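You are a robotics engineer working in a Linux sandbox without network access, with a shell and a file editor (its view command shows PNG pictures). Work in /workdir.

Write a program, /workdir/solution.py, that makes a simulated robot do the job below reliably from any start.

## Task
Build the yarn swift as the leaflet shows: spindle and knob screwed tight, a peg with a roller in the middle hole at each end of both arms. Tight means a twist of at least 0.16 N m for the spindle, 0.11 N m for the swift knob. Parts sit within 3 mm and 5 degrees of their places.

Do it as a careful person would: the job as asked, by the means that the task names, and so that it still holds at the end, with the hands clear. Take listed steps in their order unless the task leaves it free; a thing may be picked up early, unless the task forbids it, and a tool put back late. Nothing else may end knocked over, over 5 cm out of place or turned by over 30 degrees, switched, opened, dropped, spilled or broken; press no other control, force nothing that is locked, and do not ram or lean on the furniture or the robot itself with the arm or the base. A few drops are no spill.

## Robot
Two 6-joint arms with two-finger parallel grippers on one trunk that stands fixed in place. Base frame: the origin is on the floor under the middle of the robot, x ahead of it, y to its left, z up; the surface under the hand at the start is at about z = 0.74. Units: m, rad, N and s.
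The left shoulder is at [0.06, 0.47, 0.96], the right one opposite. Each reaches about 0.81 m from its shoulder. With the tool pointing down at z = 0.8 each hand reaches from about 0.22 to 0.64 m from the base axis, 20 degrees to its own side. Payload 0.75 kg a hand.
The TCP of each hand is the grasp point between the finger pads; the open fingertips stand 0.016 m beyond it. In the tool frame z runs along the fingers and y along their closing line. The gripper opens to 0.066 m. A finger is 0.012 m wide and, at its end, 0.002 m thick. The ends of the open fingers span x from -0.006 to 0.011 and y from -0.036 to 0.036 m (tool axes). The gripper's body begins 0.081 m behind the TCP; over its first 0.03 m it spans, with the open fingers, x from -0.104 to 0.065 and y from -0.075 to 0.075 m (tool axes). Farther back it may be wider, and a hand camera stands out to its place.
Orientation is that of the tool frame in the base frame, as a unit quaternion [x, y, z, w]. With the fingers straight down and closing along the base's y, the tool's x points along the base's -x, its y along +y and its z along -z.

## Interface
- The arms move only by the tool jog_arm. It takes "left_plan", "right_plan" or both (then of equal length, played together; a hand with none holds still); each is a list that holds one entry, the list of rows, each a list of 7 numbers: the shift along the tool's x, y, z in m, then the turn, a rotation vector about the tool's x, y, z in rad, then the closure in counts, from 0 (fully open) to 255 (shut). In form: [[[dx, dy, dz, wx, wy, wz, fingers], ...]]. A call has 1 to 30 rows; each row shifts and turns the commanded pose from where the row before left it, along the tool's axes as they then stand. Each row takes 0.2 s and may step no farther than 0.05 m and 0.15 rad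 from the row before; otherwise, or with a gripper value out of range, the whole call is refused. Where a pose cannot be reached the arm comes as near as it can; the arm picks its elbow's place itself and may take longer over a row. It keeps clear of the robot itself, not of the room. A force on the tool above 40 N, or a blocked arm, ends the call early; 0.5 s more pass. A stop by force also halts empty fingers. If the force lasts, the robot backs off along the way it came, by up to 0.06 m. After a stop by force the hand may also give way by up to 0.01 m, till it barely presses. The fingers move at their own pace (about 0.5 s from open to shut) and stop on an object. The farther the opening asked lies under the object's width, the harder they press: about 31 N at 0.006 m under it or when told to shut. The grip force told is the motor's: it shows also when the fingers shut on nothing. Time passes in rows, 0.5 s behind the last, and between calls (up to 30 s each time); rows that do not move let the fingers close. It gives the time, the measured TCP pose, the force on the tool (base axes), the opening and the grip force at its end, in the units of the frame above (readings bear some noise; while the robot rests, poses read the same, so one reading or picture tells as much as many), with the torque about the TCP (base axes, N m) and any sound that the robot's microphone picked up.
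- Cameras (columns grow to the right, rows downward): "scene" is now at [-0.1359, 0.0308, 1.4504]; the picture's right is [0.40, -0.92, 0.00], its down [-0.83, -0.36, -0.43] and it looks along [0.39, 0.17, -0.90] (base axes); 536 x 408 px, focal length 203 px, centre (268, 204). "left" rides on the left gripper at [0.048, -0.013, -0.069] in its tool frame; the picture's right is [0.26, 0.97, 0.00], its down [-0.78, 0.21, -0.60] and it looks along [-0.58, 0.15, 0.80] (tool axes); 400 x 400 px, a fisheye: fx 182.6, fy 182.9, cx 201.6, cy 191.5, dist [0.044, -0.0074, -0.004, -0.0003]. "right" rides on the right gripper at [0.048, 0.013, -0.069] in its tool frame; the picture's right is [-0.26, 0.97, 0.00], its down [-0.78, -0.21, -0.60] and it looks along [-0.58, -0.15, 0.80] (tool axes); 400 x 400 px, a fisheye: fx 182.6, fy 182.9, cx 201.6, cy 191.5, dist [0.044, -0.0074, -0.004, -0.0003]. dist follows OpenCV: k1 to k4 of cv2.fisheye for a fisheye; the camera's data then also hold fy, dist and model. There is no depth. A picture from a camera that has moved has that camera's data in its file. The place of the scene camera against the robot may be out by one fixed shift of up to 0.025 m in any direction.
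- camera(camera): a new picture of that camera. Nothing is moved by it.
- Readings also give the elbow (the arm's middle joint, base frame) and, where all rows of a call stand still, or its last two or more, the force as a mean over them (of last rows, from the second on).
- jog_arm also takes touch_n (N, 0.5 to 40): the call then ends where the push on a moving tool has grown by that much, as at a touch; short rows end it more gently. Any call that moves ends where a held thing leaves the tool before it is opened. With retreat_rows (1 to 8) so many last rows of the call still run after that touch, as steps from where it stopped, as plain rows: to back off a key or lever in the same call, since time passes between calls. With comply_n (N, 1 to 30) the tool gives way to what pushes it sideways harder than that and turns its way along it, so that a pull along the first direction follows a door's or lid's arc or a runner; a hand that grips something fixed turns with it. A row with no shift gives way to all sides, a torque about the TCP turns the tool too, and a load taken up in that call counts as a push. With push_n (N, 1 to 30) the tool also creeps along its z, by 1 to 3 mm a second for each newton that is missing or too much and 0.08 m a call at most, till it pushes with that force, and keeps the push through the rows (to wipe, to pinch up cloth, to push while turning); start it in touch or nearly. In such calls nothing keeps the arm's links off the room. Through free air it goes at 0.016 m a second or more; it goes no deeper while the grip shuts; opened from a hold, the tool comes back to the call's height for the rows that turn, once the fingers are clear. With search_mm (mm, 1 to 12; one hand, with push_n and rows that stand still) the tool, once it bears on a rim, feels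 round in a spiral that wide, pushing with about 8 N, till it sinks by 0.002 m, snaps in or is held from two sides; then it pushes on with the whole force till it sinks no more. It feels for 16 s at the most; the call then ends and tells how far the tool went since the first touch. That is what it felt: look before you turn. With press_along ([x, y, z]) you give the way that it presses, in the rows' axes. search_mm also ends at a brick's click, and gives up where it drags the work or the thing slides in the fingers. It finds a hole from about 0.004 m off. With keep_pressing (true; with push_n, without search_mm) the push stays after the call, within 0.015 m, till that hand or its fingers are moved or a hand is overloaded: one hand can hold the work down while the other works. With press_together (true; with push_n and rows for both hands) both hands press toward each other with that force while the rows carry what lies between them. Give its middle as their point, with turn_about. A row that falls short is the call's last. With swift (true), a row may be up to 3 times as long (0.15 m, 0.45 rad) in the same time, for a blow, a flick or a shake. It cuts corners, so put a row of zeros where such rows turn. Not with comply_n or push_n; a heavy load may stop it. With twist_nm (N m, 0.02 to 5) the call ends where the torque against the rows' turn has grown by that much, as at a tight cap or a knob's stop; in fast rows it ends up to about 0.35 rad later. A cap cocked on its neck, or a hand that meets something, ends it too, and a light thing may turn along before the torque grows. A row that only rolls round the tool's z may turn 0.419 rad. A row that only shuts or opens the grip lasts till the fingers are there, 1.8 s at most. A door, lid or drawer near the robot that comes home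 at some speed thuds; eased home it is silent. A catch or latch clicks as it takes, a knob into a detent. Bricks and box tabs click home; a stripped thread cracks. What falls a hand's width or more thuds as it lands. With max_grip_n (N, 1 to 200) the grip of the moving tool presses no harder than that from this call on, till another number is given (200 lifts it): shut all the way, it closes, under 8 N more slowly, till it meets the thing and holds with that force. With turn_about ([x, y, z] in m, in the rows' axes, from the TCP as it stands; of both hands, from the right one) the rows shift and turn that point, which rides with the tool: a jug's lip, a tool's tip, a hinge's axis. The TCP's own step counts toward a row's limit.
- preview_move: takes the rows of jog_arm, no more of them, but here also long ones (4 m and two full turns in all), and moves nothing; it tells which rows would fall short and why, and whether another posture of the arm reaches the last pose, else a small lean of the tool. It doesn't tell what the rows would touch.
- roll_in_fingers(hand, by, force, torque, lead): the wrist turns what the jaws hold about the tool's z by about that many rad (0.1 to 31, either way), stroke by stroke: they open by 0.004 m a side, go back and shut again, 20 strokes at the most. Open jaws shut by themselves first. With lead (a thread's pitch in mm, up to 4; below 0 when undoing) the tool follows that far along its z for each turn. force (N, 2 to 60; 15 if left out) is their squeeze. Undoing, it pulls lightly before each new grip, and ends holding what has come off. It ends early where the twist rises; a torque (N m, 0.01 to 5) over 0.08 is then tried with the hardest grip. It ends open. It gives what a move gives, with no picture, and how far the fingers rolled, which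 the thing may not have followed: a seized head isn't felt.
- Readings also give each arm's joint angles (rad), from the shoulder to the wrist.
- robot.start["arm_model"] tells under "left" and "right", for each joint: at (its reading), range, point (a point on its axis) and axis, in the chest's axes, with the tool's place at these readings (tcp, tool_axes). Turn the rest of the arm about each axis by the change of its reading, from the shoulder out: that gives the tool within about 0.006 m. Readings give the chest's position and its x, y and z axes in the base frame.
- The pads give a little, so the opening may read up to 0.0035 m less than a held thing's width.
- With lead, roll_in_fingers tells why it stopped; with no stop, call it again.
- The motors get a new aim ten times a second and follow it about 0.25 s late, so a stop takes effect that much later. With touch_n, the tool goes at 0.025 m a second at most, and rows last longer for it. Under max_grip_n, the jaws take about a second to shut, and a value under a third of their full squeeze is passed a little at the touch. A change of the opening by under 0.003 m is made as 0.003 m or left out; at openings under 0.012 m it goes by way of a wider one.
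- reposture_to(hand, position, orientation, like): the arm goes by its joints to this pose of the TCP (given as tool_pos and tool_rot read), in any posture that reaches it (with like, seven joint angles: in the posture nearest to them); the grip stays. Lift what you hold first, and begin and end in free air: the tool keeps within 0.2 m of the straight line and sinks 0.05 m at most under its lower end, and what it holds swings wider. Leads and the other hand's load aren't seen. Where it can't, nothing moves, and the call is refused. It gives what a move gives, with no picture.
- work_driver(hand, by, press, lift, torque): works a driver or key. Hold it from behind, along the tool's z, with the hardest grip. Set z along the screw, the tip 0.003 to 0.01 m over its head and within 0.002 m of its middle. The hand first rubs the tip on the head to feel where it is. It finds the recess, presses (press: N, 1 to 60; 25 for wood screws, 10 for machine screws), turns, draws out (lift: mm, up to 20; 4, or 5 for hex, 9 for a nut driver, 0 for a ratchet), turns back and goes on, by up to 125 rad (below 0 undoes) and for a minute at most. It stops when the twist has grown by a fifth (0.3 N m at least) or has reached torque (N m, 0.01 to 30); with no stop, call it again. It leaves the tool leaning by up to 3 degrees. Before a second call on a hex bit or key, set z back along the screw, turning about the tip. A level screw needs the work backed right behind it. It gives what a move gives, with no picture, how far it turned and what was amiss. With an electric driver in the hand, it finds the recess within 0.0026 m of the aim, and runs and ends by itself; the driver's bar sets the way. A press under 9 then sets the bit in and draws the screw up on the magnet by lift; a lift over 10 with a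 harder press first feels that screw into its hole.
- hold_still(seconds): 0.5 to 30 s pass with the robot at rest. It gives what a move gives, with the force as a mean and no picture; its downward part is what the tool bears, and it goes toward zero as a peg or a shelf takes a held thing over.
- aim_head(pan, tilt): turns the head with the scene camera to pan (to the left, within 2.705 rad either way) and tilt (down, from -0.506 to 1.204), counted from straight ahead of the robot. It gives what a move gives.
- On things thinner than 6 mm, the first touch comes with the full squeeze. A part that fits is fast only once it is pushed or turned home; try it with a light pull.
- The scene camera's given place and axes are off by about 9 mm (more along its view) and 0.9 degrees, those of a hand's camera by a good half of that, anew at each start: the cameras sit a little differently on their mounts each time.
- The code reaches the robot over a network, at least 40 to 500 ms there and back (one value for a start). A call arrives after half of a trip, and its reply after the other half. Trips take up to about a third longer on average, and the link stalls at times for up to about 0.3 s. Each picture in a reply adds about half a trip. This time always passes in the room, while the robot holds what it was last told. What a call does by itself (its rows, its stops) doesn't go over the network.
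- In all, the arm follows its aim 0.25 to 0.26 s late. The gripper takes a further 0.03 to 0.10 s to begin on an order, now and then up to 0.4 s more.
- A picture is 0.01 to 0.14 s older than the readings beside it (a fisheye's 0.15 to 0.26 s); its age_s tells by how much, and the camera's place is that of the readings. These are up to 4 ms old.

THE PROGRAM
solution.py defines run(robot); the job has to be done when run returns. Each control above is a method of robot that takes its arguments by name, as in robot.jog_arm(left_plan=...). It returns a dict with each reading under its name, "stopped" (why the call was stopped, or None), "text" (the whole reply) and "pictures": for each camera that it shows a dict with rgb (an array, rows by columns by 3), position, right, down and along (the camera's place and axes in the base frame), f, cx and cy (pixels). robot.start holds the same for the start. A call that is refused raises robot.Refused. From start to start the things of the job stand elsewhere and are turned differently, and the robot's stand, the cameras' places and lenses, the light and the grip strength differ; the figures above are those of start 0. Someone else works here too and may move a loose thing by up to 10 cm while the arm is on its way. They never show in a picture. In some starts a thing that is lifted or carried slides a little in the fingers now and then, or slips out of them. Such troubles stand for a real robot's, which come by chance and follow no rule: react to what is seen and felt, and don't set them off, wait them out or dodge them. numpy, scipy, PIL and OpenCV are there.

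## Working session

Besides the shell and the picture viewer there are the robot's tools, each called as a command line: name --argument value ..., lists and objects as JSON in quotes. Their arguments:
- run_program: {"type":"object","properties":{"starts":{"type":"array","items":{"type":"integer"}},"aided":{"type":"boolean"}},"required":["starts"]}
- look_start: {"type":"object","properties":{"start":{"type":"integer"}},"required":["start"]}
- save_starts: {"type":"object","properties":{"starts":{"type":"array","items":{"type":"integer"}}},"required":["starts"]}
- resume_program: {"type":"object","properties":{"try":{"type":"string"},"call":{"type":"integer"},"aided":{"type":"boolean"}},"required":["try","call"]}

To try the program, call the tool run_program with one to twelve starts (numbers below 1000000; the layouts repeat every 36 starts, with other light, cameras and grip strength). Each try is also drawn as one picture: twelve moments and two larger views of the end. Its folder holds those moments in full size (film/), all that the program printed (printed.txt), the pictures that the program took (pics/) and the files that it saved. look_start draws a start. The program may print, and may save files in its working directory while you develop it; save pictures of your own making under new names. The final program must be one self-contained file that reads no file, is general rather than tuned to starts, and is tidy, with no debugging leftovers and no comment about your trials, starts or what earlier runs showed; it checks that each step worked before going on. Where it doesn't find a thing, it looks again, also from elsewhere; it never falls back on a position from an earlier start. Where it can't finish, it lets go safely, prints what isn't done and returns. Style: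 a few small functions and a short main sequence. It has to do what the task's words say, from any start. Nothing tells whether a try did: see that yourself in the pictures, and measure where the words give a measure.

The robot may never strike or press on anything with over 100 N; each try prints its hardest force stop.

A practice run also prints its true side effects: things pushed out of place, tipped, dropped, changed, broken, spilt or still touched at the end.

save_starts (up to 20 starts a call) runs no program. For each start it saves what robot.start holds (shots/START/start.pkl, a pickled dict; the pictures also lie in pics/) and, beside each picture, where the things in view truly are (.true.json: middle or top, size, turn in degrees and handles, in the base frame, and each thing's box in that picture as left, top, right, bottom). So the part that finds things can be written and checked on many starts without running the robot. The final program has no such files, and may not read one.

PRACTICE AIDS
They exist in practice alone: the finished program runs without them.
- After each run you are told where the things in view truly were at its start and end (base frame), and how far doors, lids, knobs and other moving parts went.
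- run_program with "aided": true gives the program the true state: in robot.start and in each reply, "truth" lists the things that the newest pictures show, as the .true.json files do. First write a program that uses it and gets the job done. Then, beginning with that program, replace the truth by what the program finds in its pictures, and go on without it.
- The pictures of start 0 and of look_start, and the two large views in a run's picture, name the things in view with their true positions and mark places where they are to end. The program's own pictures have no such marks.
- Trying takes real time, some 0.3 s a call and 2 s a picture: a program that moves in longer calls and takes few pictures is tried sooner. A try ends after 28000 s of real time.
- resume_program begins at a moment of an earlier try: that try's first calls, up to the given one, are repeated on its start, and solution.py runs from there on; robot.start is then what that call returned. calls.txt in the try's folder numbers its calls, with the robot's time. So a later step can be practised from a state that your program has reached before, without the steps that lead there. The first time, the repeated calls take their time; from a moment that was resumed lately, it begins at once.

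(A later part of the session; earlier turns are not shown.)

run_program --starts '[3024,3027,3029,3033,3036,3038,3040,3044,3047,3054]'

```text
start 3024: the program ran to its end; ended at 1877 s after 1112 calls; force stops 0; side effects: none; picture: runs/057_start3024/film.png
truly, at the start (base frame, m): swift base middle [0.488, 0.389, 0.75], turned 161.0 degrees; cross foot middle [0.429, 0.539, 0.75], turned -8.0 degrees; riser sleeve middle [0.276, 0.362, 0.75], turned -16.0 degrees; thrust washer middle [0.237, 0.238, 0.744], turned -136.0 degrees; pale arm middle [0.457, 0.647, 0.75], turned -5.0 degrees; red arm middle [0.419, 0.777, 0.75], turned 171.0 degrees; top washer middle [0.506, 0.222, 0.744], turned 160.0 degrees; wooden peg middle [0.562, -0.016, 0.786], turned -105.0 degrees; yarn roller middle [0.253, 0.155, 0.765], turned -132.0 degrees; wooden peg middle [0.55, -0.06, 0.786], turned -105.0 degrees; yarn roller middle [0.266, 0.085, 0.765], turned -78.0 degrees; wooden peg middle [0.538, -0.103, 0.786], turned -105.0 degrees; yarn roller middle [0.268, -0.064, 0.765], turned -75.0 degrees; wooden peg middle [0.526, -0.147, 0.786], turned -105.0 degrees; yarn roller middle [0.306, -0.125, 0.765], turned 14.0 degrees; spindle middle [0.455, 0.046, 0.751], turned -1.0 degrees
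truly, at the end (base frame, m): swift base middle [0.419, 0.178, 0.75], turned 69.0 degrees; cross foot middle [0.419, 0.178, 0.75], turned -21.0 degrees; pale arm middle [0.42, 0.178, 0.814], turned -114.0 degrees; red arm middle [0.42, 0.178, 0.814], turned 156.0 degrees; wooden peg middle [0.359, 0.042, 0.851], turned 158.0 degrees; yarn roller middle [0.36, 0.042, 0.849], turned 148.0 degrees; wooden peg middle [0.556, 0.117, 0.851], turned 9.0 degrees; yarn roller middle [0.556, 0.117, 0.849], turned 35.0 degrees; yarn roller middle [0.283, 0.24, 0.849], turned -160.0 degrees; yarn roller middle [0.48, 0.316, 0.849], turned -178.0 degrees; swift knob middle [0.419, 0.178, 0.844], turned -103.0 degrees; peg block middle [0.548, -0.061, 0.751], turned -107.0 degrees

start 3027: the program ran to its end; ended at 1937 s after 1189 calls; force stops 0; side effects: none; picture: runs/057_start3027/film.png
truly, at the start (base frame, m): swift base middle [0.278, 0.27, 0.75], turned 77.0 degrees; cross foot middle [0.482, 0.277, 0.75], turned 65.0 degrees; riser sleeve middle [0.339, -0.23, 0.75], turned 134.0 degrees; thrust washer middle [0.381, -0.307, 0.744], turned 164.0 degrees; pale arm middle [0.428, 0.495, 0.75], turned 9.0 degrees; red arm middle [0.395, 0.664, 0.75], turned 8.0 degrees; top washer middle [0.418, -0.24, 0.744], turned 38.0 degrees; wooden peg middle [0.505, -0.009, 0.786], turned -83.0 degrees; yarn roller middle [0.4, 0.098, 0.765], turned -104.0 degrees; wooden peg middle [0.51, -0.053, 0.786], turned -83.0 degrees; yarn roller middle [0.34, -0.038, 0.765], turned -106.0 degrees; wooden peg middle [0.515, -0.098, 0.786], turned -83.0 degrees; yarn roller middle [0.372, -0.107, 0.765], turned -66.0 degrees; wooden peg middle [0.52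, -0.143, 0.786], turned -83.0 degrees; yarn roller middle [0.312, -0.116, 0.765], turned -79.0 degrees; spindle middle [0.417, -0.006, 0.751], turned 162.0 degrees
truly, at the end (base frame, m): swift base middle [0.385, 0.222, 0.75], turned -119.0 degrees; cross foot middle [0.385, 0.222, 0.75], turned -28.0 degrees; thrust washer middle [0.386, 0.222, 0.8], turned -123.0 degrees; pale arm middle [0.385, 0.223, 0.814], turned -119.0 degrees; red arm middle [0.385, 0.223, 0.814], turned -30.0 degrees; top washer middle [0.385, 0.222, 0.828], turned -61.0 degrees; wooden peg middle [0.311, 0.091, 0.851], turned -25.0 degrees; yarn roller middle [0.311, 0.091, 0.849], turned -49.0 degrees; wooden peg middle [0.516, 0.148, 0.851], turned 49.0 degrees; yarn roller middle [0.516, 0.147, 0.849], turned -19.0 degrees; yarn roller middle [0.255, 0.297, 0.849], turned -142.0 degrees; yarn roller middle [0.459, 0.353, 0.849], turned 70.0 degrees; spindle middle [0.385, 0.222, 0.794], turned -2.0 degrees; swift knob middle [0.385, 0.222, 0.844], turned -127.0 degrees; peg block middle [0.509, -0.061, 0.751], turned -84.0 degrees

start 3029: the program ran to its end; ended at 2271 s after 1234 calls; force stops 0; side effects: none; picture: runs/057_start3029/film.png
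truly, at the start (base frame, m): swift base middle [0.334, 0.255, 0.75], turned 39.0 degrees; cross foot middle [0.384, 0.443, 0.75], turned 158.0 degrees; riser sleeve middle [0.564, 0.302, 0.75], turned 31.0 degrees; thrust washer middle [0.46, -0.082, 0.744], turned 82.0 degrees; pale arm middle [0.364, 0.578, 0.75], turned 11.0 degrees; red arm middle [0.324, 0.782, 0.75], turned 37.0 degrees; top washer middle [0.326, -0.169, 0.744], turned -114.0 degrees; wooden peg middle [0.57, 0.008, 0.786], turned -84.0 degrees; yarn roller middle [0.435, 0.083, 0.765], turned -66.0 degrees; wooden peg middle [0.575, -0.036, 0.786], turned -84.0 degrees; yarn roller middle [0.247, 0.071, 0.765], turned -97.0 degrees; wooden peg middle [0.579, -0.081, 0.786], turned -84.0 degrees; yarn roller middle [0.241, -0.071, 0.765], turned -101.0 degrees; wooden peg middle [0.584, -0.126, 0.786], turned -84.0 degrees; yarn roller middle [0.367, -0.086, 0.765], turned -53.0 degrees; spindle middle [0.605, 0.061, 0.751], turned -30.0 degrees
truly, at the end (base frame, m): swift base middle [0.399, 0.163, 0.75], turned -110.0 degrees; cross foot middle [0.4, 0.163, 0.75], turned 160.0 degrees; pale arm middle [0.4, 0.163, 0.814], turned -113.0 degrees; red arm middle [0.4, 0.163, 0.814], turned -24.0 degrees; wooden peg middle [0.342, 0.025, 0.851], turned -68.0 degrees; yarn roller middle [0.263, 0.222, 0.849], turned -164.0 degrees; yarn roller middle [0.342, 0.025, 0.849], turned -123.0 degrees; yarn roller middle [0.536, 0.102, 0.849], turned 38.0 degrees; yarn roller middle [0.458, 0.302, 0.849], turned 135.0 degrees; swift knob middle [0.399, 0.163, 0.844], turned -161.0 degrees; succulent middle [0.681, 0.819, 0.792], turned -72.0 degrees; peg block middle [0.574, -0.037, 0.751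], turned -85.0 degrees

start 3033: the program ran to its end; ended at 2106 s after 1310 calls; force stops 0; side effects: none; picture: runs/057_start3033/film.png
truly, at the start (base frame, m): swift base middle [0.369, 0.156, 0.75], turned 104.0 degrees; cross foot middle [0.498, 0.216, 0.75], turned 84.0 degrees; riser sleeve middle [0.275, -0.249, 0.75], turned -178.0 degrees; thrust washer middle [0.338, -0.2, 0.744], turned -49.0 degrees; pale arm middle [0.566, 0.436, 0.75], turned -1.0 degrees; red arm middle [0.509, 0.606, 0.75], turned -174.0 degrees; top washer middle [0.675, -0.198, 0.744], turned -23.0 degrees; wooden peg middle [0.531, -0.113, 0.786], turned -90.0 degrees; yarn roller middle [0.381, -0.035, 0.765], turned -157.0 degrees; wooden peg middle [0.531, -0.158, 0.786], turned -90.0 degrees; yarn roller middle [0.515, -0.008, 0.765], turned -84.0 degrees; wooden peg middle [0.531, -0.203, 0.786], turned -90.0 degrees; yarn roller middle [0.422, -0.203, 0.765], turned -109.0 degrees; wooden peg middle [0.531, -0.248, 0.786], turned -90.0 degrees; yarn roller middle [0.456, -0.297, 0.765], turned -65.0 degrees; spindle middle [0.532, -0.068, 0.796], turned -90.0 degrees
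truly, at the end (base frame, m): swift base middle [0.402, 0.176, 0.75], turned 76.0 degrees; cross foot middle [0.402, 0.176, 0.75], turned 166.0 degrees; pale arm middle [0.402, 0.176, 0.814], turned -106.0 degrees; red arm middle [0.402, 0.176, 0.814], turned 163.0 degrees; wooden peg middle [0.361, 0.033, 0.851], turned -60.0 degrees; yarn roller middle [0.545, 0.133, 0.849], turned -99.0 degrees; yarn roller middle [0.36, 0.032, 0.849], turned -83.0 degrees; wooden peg middle [0.443, 0.32, 0.851], turned 137.0 degrees; yarn roller middle [0.258, 0.22, 0.849], turned -146.0 degrees; wooden peg middle [0.259, 0.22, 0.851], turned 176.0 degrees; yarn roller middle [0.444, 0.32, 0.849], turned 128.0 degrees; swift knob middle [0.402, 0.176, 0.844], turned 102.0 degrees; peg block middle [0.527, -0.163, 0.751], turned -90.0 degrees

start 3036: the program ran to its end; ended at 1917 s after 1268 calls; force stops 0; side effects: none; picture: runs/057_start3036/film.png
truly, at the start (base frame, m): swift base middle [0.376, 0.285, 0.75], turned -85.0 degrees; cross foot middle [0.404, 0.483, 0.75], turned 13.0 degrees; riser sleeve middle [0.518, 0.115, 0.75], turned -108.0 degrees; thrust washer middle [0.252, 0.243, 0.744], turned -118.0 degrees; pale arm middle [0.311, 0.669, 0.75], turned 10.0 degrees; red arm middle [0.317, 0.793, 0.75], turned -180.0 degrees; top washer middle [0.378, 0.02, 0.744], turned 131.0 degrees; wooden peg middle [0.484, 0.009, 0.786], turned -84.0 degrees; yarn roller middle [0.328, 0.129, 0.765], turned -64.0 degrees; wooden peg middle [0.489, -0.036, 0.786], turned -84.0 degrees; yarn roller middle [0.257, 0.05, 0.765], turned -92.0 degrees; wooden peg middle [0.494, -0.081, 0.786], turned -84.0 degrees; yarn roller middle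 [0.366, -0.074, 0.765], turned -95.0 degrees; wooden peg middle [0.499, -0.126, 0.786], turned -84.0 degrees; yarn roller middle [0.347, -0.149, 0.765], turned -78.0 degrees; spindle middle [0.588, 0.078, 0.751], turned -5.0 degrees
truly, at the end (base frame, m): swift base middle [0.395, 0.227, 0.75], turned -99.0 degrees; cross foot middle [0.395, 0.227, 0.75], turned -7.0 degrees; riser sleeve middle [0.395, 0.228, 0.786], turned -97.0 degrees; thrust washer middle [0.395, 0.228, 0.8], turned -142.0 degrees; pale arm middle [0.395, 0.227, 0.814], turned -101.0 degrees; red arm middle [0.395, 0.227, 0.814], turned 169.0 degrees; top washer middle [0.395, 0.227, 0.828], turned -23.0 degrees; wooden peg middle [0.367, 0.08, 0.851], turned -104.0 degrees; yarn roller middle [0.367, 0.08, 0.849], turned -104.0 degrees; wooden peg middle [0.543, 0.197, 0.851], turned 46.0 degrees; yarn roller middle [0.248, 0.257, 0.849], turned 169.0 degrees; yarn roller middle [0.424, 0.375, 0.849], turned 73.0 degrees; yarn roller middle [0.543, 0.197, 0.849], turned 64.0 degrees; spindle middle [0.395, 0.227, 0.794], turned -100.0 degrees; swift knob middle [0.395, 0.227, 0.844], turned -126.0 degrees; yarn swift leaflet middle [0.682, 0.436, 0.873], turned -87.0 degrees

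start 3038: the program ran to its end; ended at 2046 s after 1256 calls; force stops 0; side effects: none; picture: runs/057_start3038/film.png
truly, at the start (base frame, m): swift base middle [0.415, 0.139, 0.75], turned -20.0 degrees; cross foot middle [0.534, 0.358, 0.75], turned 101.0 degrees; riser sleeve middle [0.448, -0.055, 0.75], turned -135.0 degrees; thrust washer middle [0.244, -0.016, 0.744], turned -32.0 degrees; pale arm middle [0.406, 0.539, 0.75], turned 0.0 degrees; red arm middle [0.429, 0.636, 0.75], turned -169.0 degrees; top washer middle [0.611, -0.144, 0.744], turned 39.0 degrees; wooden peg middle [0.518, -0.068, 0.786], turned -89.0 degrees; yarn roller middle [0.424, 0.02, 0.765], turned -93.0 degrees; wooden peg middle [0.519, -0.113, 0.786], turned -89.0 degrees; yarn roller middle [0.483, 0.044, 0.765], turned -69.0 degrees; wooden peg middle [0.52, -0.158, 0.786], turned -89.0 degrees; yarn roller middle [0.376, -0.098, 0.765], turned -66.0 degrees; wooden peg middle [0.521, -0.203, 0.786], turned -89.0 degrees; yarn roller middle [0.287, -0.214, 0.765], turned -93.0 degrees; spindle middle [0.606, 0.05, 0.751], turned -1.0 degrees
truly, at the end (base frame, m): swift base middle [0.427, 0.153, 0.75], turned -119.0 degrees; cross foot middle [0.428, 0.153, 0.75], turned 151.0 degrees; riser sleeve middle [0.428, 0.153, 0.786], turned -2.0 degrees; thrust washer middle [0.428, 0.153, 0.8], turned 88.0 degrees; pale arm middle [0.427, 0.153, 0.814], turned -120.0 degrees; red arm middle [0.428, 0.153, 0.814], turned 150.0 degrees; top washer middle [0.427, 0.153, 0.828], turned 20.0 degrees; wooden peg middle [0.353, 0.023, 0.851], turned -73.0 degrees; yarn roller middle [0.557, 0.077, 0.849], turned -65.0 degrees; yarn roller middle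 [0.353, 0.023, 0.849], turned -81.0 degrees; yarn roller middle [0.502, 0.282, 0.849], turned 128.0 degrees; yarn roller middle [0.298, 0.229, 0.849], turned 127.0 degrees; spindle middle [0.427, 0.153, 0.794], turned -101.0 degrees; swift knob middle [0.427, 0.153, 0.844], turned -156.0 degrees; peg block middle [0.514, -0.118, 0.751], turned -89.0 degrees; succulent middle [0.763, 0.752, 0.792], turned -77.0 degrees

start 3040: the program ran to its end; ended at 1318 s after 751 calls; force stops 0; side effects: none; picture: runs/057_start3040/film.png
truly, at the start (base frame, m): swift base middle [0.395, 0.25, 0.75], turned 102.0 degrees; cross foot middle [0.566, 0.253, 0.75], turned -91.0 degrees; riser sleeve middle [0.359, -0.126, 0.75], turned 112.0 degrees; thrust washer middle [0.525, 0.049, 0.744], turned 157.0 degrees; pale arm middle [0.532, 0.604, 0.75], turned -13.0 degrees; red arm middle [0.514, 0.714, 0.75], turned -12.0 degrees; top washer middle [0.378, -0.311, 0.744], turned 168.0 degrees; wooden peg middle [0.5, -0.069, 0.786], turned -92.0 degrees; yarn roller middle [0.388, 0.052, 0.765], turned -101.0 degrees; wooden peg middle [0.499, -0.114, 0.786], turned -92.0 degrees; yarn roller middle [0.415, -0.003, 0.765], turned -99.0 degrees; wooden peg middle [0.497, -0.159, 0.786], turned -92.0 degrees; yarn roller middle [0.255, 0.013, 0.765], turned -109.0 degrees; wooden peg middle [0.496, -0.204, 0.786], turned -92.0 degrees; yarn roller middle [0.34, -0.068, 0.765], turned -101.0 degrees; spindle middle [0.623, 0.058, 0.751], turned -77.0 degrees
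truly, at the end (base frame, m): swift base middle [0.405, 0.145, 0.75], turned -148.0 degrees; cross foot middle [0.405, 0.145, 0.75], turned 122.0 degrees; pale arm middle [0.405, 0.145, 0.814], turned 32.0 degrees; red arm middle [0.51, 0.526, 0.754], turned -23.0 degrees; top washer middle [0.329, 0.003, 0.744], turned -147.0 degrees; wooden peg middle [0.5, -0.069, 0.786], turned -92.0 degrees; yarn roller middle [0.42, 0.471, 0.765], turned -54.0 degrees; wooden peg middle [0.499, -0.114, 0.786], turned -92.0 degrees; yarn roller middle [0.415, -0.003, 0.765], turned -99.0 degrees; wooden peg middle [0.497, -0.159, 0.786], turned -92.0 degrees; yarn roller middle [0.255, 0.013, 0.765], turned -109.0 degrees; wooden peg middle [0.496, -0.204, 0.786], turned -92.0 degrees; yarn roller middle [0.34, -0.068, 0.765], turned -101.0 degrees; spindle middle [0.405, 0.145, 0.794], turned 137.0 degrees; swift knob middle [0.248, -0.096, 0.75], turned -179.0 degrees; peg block middle [0.499, -0.114, 0.751], turned -92.0 degrees
Stopped: the red arm is not to be found. Not done: put on the sleeve, the washers and the arms; screw on the knob; press in the pegs; put the rollers on the pegs

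start 3044: the program ran to its end; ended at 2284 s after 1258 calls; force stops 0; side effects: none; picture: runs/057_start3044/film.png
truly, at the start (base frame, m): swift base middle [0.362, 0.079, 0.75], turned -95.0 degrees; cross foot middle [0.376, 0.288, 0.75], turned -8.0 degrees; riser sleeve middle [0.306, -0.119, 0.75], turned 137.0 degrees; thrust washer middle [0.231, 0.066, 0.744], turned 144.0 degrees; pale arm middle [0.407, 0.371, 0.75], turned -6.0 degrees; red arm middle [0.416, 0.563, 0.75], turned 24.0 degrees; top washer middle [0.528, -0.405, 0.744], turned -179.0 degrees; wooden peg middle [0.542, -0.193, 0.786], turned -81.0 degrees; yarn roller middle [0.455, -0.175, 0.765], turned -123.0 degrees; wooden peg middle [0.549, -0.237, 0.786], turned -81.0 degrees; yarn roller middle [0.304, -0.196, 0.765], turned -118.0 degrees; wooden peg middle [0.556, -0.281, 0.786], turned -81.0 degrees; yarn roller middle [0.278, -0.315, 0.765], turned -107.0 degrees; wooden peg middle [0.564, -0.326, 0.786], turned -81.0 degrees; yarn roller middle [0.252, -0.376, 0.765], turned -81.0 degrees; spindle middle [0.573, -0.137, 0.751], turned -133.0 degrees
truly, at the end (base frame, m): swift base middle [0.431, 0.14, 0.75], turned -136.0 degrees; cross foot middle [0.431, 0.14, 0.75], turned -45.0 degrees; pale arm middle [0.431, 0.14, 0.814], turned 43.0 degrees; red arm middle [0.431, 0.14, 0.814], turned -48.0 degrees; wooden peg middle [0.321, 0.038, 0.851], turned -88.0 degrees; yarn roller middle [0.543, 0.242, 0.849], turned 69.0 degrees; yarn roller middle [0.332, 0.252, 0.849], turned 147.0 degrees; yarn roller middle [0.532, 0.028, 0.849], turned -66.0 degrees; yarn roller middle [0.321, 0.038, 0.849], turned -174.0 degrees; swift knob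 middle [0.431, 0.14, 0.844], turned 133.0 degrees; peg block middle [0.548, -0.239, 0.751], turned -82.0 degrees

start 3047: the program ran to its end; ended at 2183 s after 1353 calls; force stops 0; side effects: none; picture: runs/057_start3047/film.png
truly, at the start (base frame, m): swift base middle [0.45, 0.101, 0.75], turned -170.0 degrees; cross foot middle [0.528, 0.362, 0.75], turned 12.0 degrees; riser sleeve middle [0.332, 0.226, 0.75], turned -29.0 degrees; thrust washer middle [0.241, -0.137, 0.744], turned 89.0 degrees; pale arm middle [0.462, 0.458, 0.75], turned -6.0 degrees; red arm middle [0.511, 0.546, 0.75], turned -21.0 degrees; top washer middle [0.229, 0.124, 0.744], turned 53.0 degrees; wooden peg middle [0.453, -0.086, 0.786], turned -91.0 degrees; yarn roller middle [0.321, -0.06, 0.765], turned -84.0 degrees; wooden peg middle [0.452, -0.131, 0.786], turned -91.0 degrees; yarn roller middle [0.348, -0.123, 0.765], turned -79.0 degrees; wooden peg middle [0.451, -0.176, 0.786], turned -91.0 degrees; yarn roller middle [0.364, -0.251, 0.765], turned -103.0 degrees; wooden peg middle [0.45, -0.221, 0.786], turned -91.0 degrees; yarn roller middle [0.282, -0.345, 0.765], turned 53.0 degrees; spindle middle [0.595, -0.087, 0.751], turned -19.0 degrees
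truly, at the end (base frame, m): swift base middle [0.419, 0.156, 0.75], turned -104.0 degrees; cross foot middle [0.419, 0.156, 0.75], turned -13.0 degrees; pale arm middle [0.419, 0.156, 0.814], turned -105.0 degrees; red arm middle [0.419, 0.156, 0.814], turned -16.0 degrees; wooden peg middle [0.379, 0.012, 0.851], turned -88.0 degrees; yarn roller middle [0.564, 0.115, 0.849], turned 5.0 degrees; yarn roller middle [0.459, 0.301, 0.849], turned 129.0 degrees; wooden peg middle [0.459, 0.3, 0.851], turned 139.0 degrees; yarn roller middle [0.275, 0.198, 0.849], turned -135.0 degrees; wooden peg middle [0.275, 0.198, 0.851], turned -170.0 degrees; yarn roller middle [0.379, 0.011, 0.849], turned -7.0 degrees; swift knob middle [0.419, 0.156, 0.844], turned -61.0 degrees; peg block middle [0.448, -0.135, 0.751], turned -93.0 degrees

start 3054: the program ran to its end; ended at 2128 s after 1300 calls; force stops 0; side effects: none; picture: runs/057_start3054/film.png
truly, at the start (base frame, m): swift base middle [0.455, 0.369, 0.75], turned -145.0 degrees; cross foot middle [0.408, 0.51, 0.75], turned 2.0 degrees; riser sleeve middle [0.271, -0.136, 0.75], turned -62.0 degrees; thrust washer middle [0.428, 0.218, 0.744], turned -23.0 degrees; pale arm middle [0.452, 0.605, 0.75], turned 0.0 degrees; red arm middle [0.45, 0.719, 0.75], turned 161.0 degrees; top washer middle [0.451, -0.226, 0.744], turned 36.0 degrees; wooden peg middle [0.461, 0.069, 0.786], turned -93.0 degrees; yarn roller middle [0.221, 0.071, 0.765], turned -123.0 degrees; wooden peg middle [0.459, 0.025, 0.786], turned -93.0 degrees; yarn roller middle [0.325, 0.079, 0.765], turned -124.0 degrees; wooden peg middle [0.457, -0.02, 0.786], turned -93.0 degrees; yarn roller middle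 [0.384, 0.014, 0.765], turned -80.0 degrees; wooden peg middle [0.455, -0.065, 0.786], turned -93.0 degrees; yarn roller middle [0.314, -0.053, 0.765], turned -179.0 degrees; spindle middle [0.514, 0.038, 0.751], turned -169.0 degrees
truly, at the end (base frame, m): swift base middle [0.422, 0.313, 0.75], turned -132.0 degrees; cross foot middle [0.422, 0.313, 0.75], turned -40.0 degrees; thrust washer middle [0.423, 0.313, 0.8], turned -29.0 degrees; pale arm middle [0.423, 0.313, 0.814], turned 47.0 degrees; red arm middle [0.423, 0.313, 0.814], turned 137.0 degrees; top washer middle [0.423, 0.313, 0.828], turned 105.0 degrees; wooden peg middle [0.321, 0.202, 0.851], turned -102.0 degrees; yarn roller middle [0.321, 0.202, 0.849], turned -176.0 degrees; yarn roller middle [0.532, 0.21, 0.849], turned -35.0 degrees; yarn roller middle [0.525, 0.424, 0.849], turned 101.0 degrees; yarn roller middle [0.313, 0.416, 0.849], turned 97.0 degrees; spindle middle [0.422, 0.313, 0.794], turned 50.0 degrees; swift knob middle [0.422, 0.313, 0.844], turned -137.0 degrees
```

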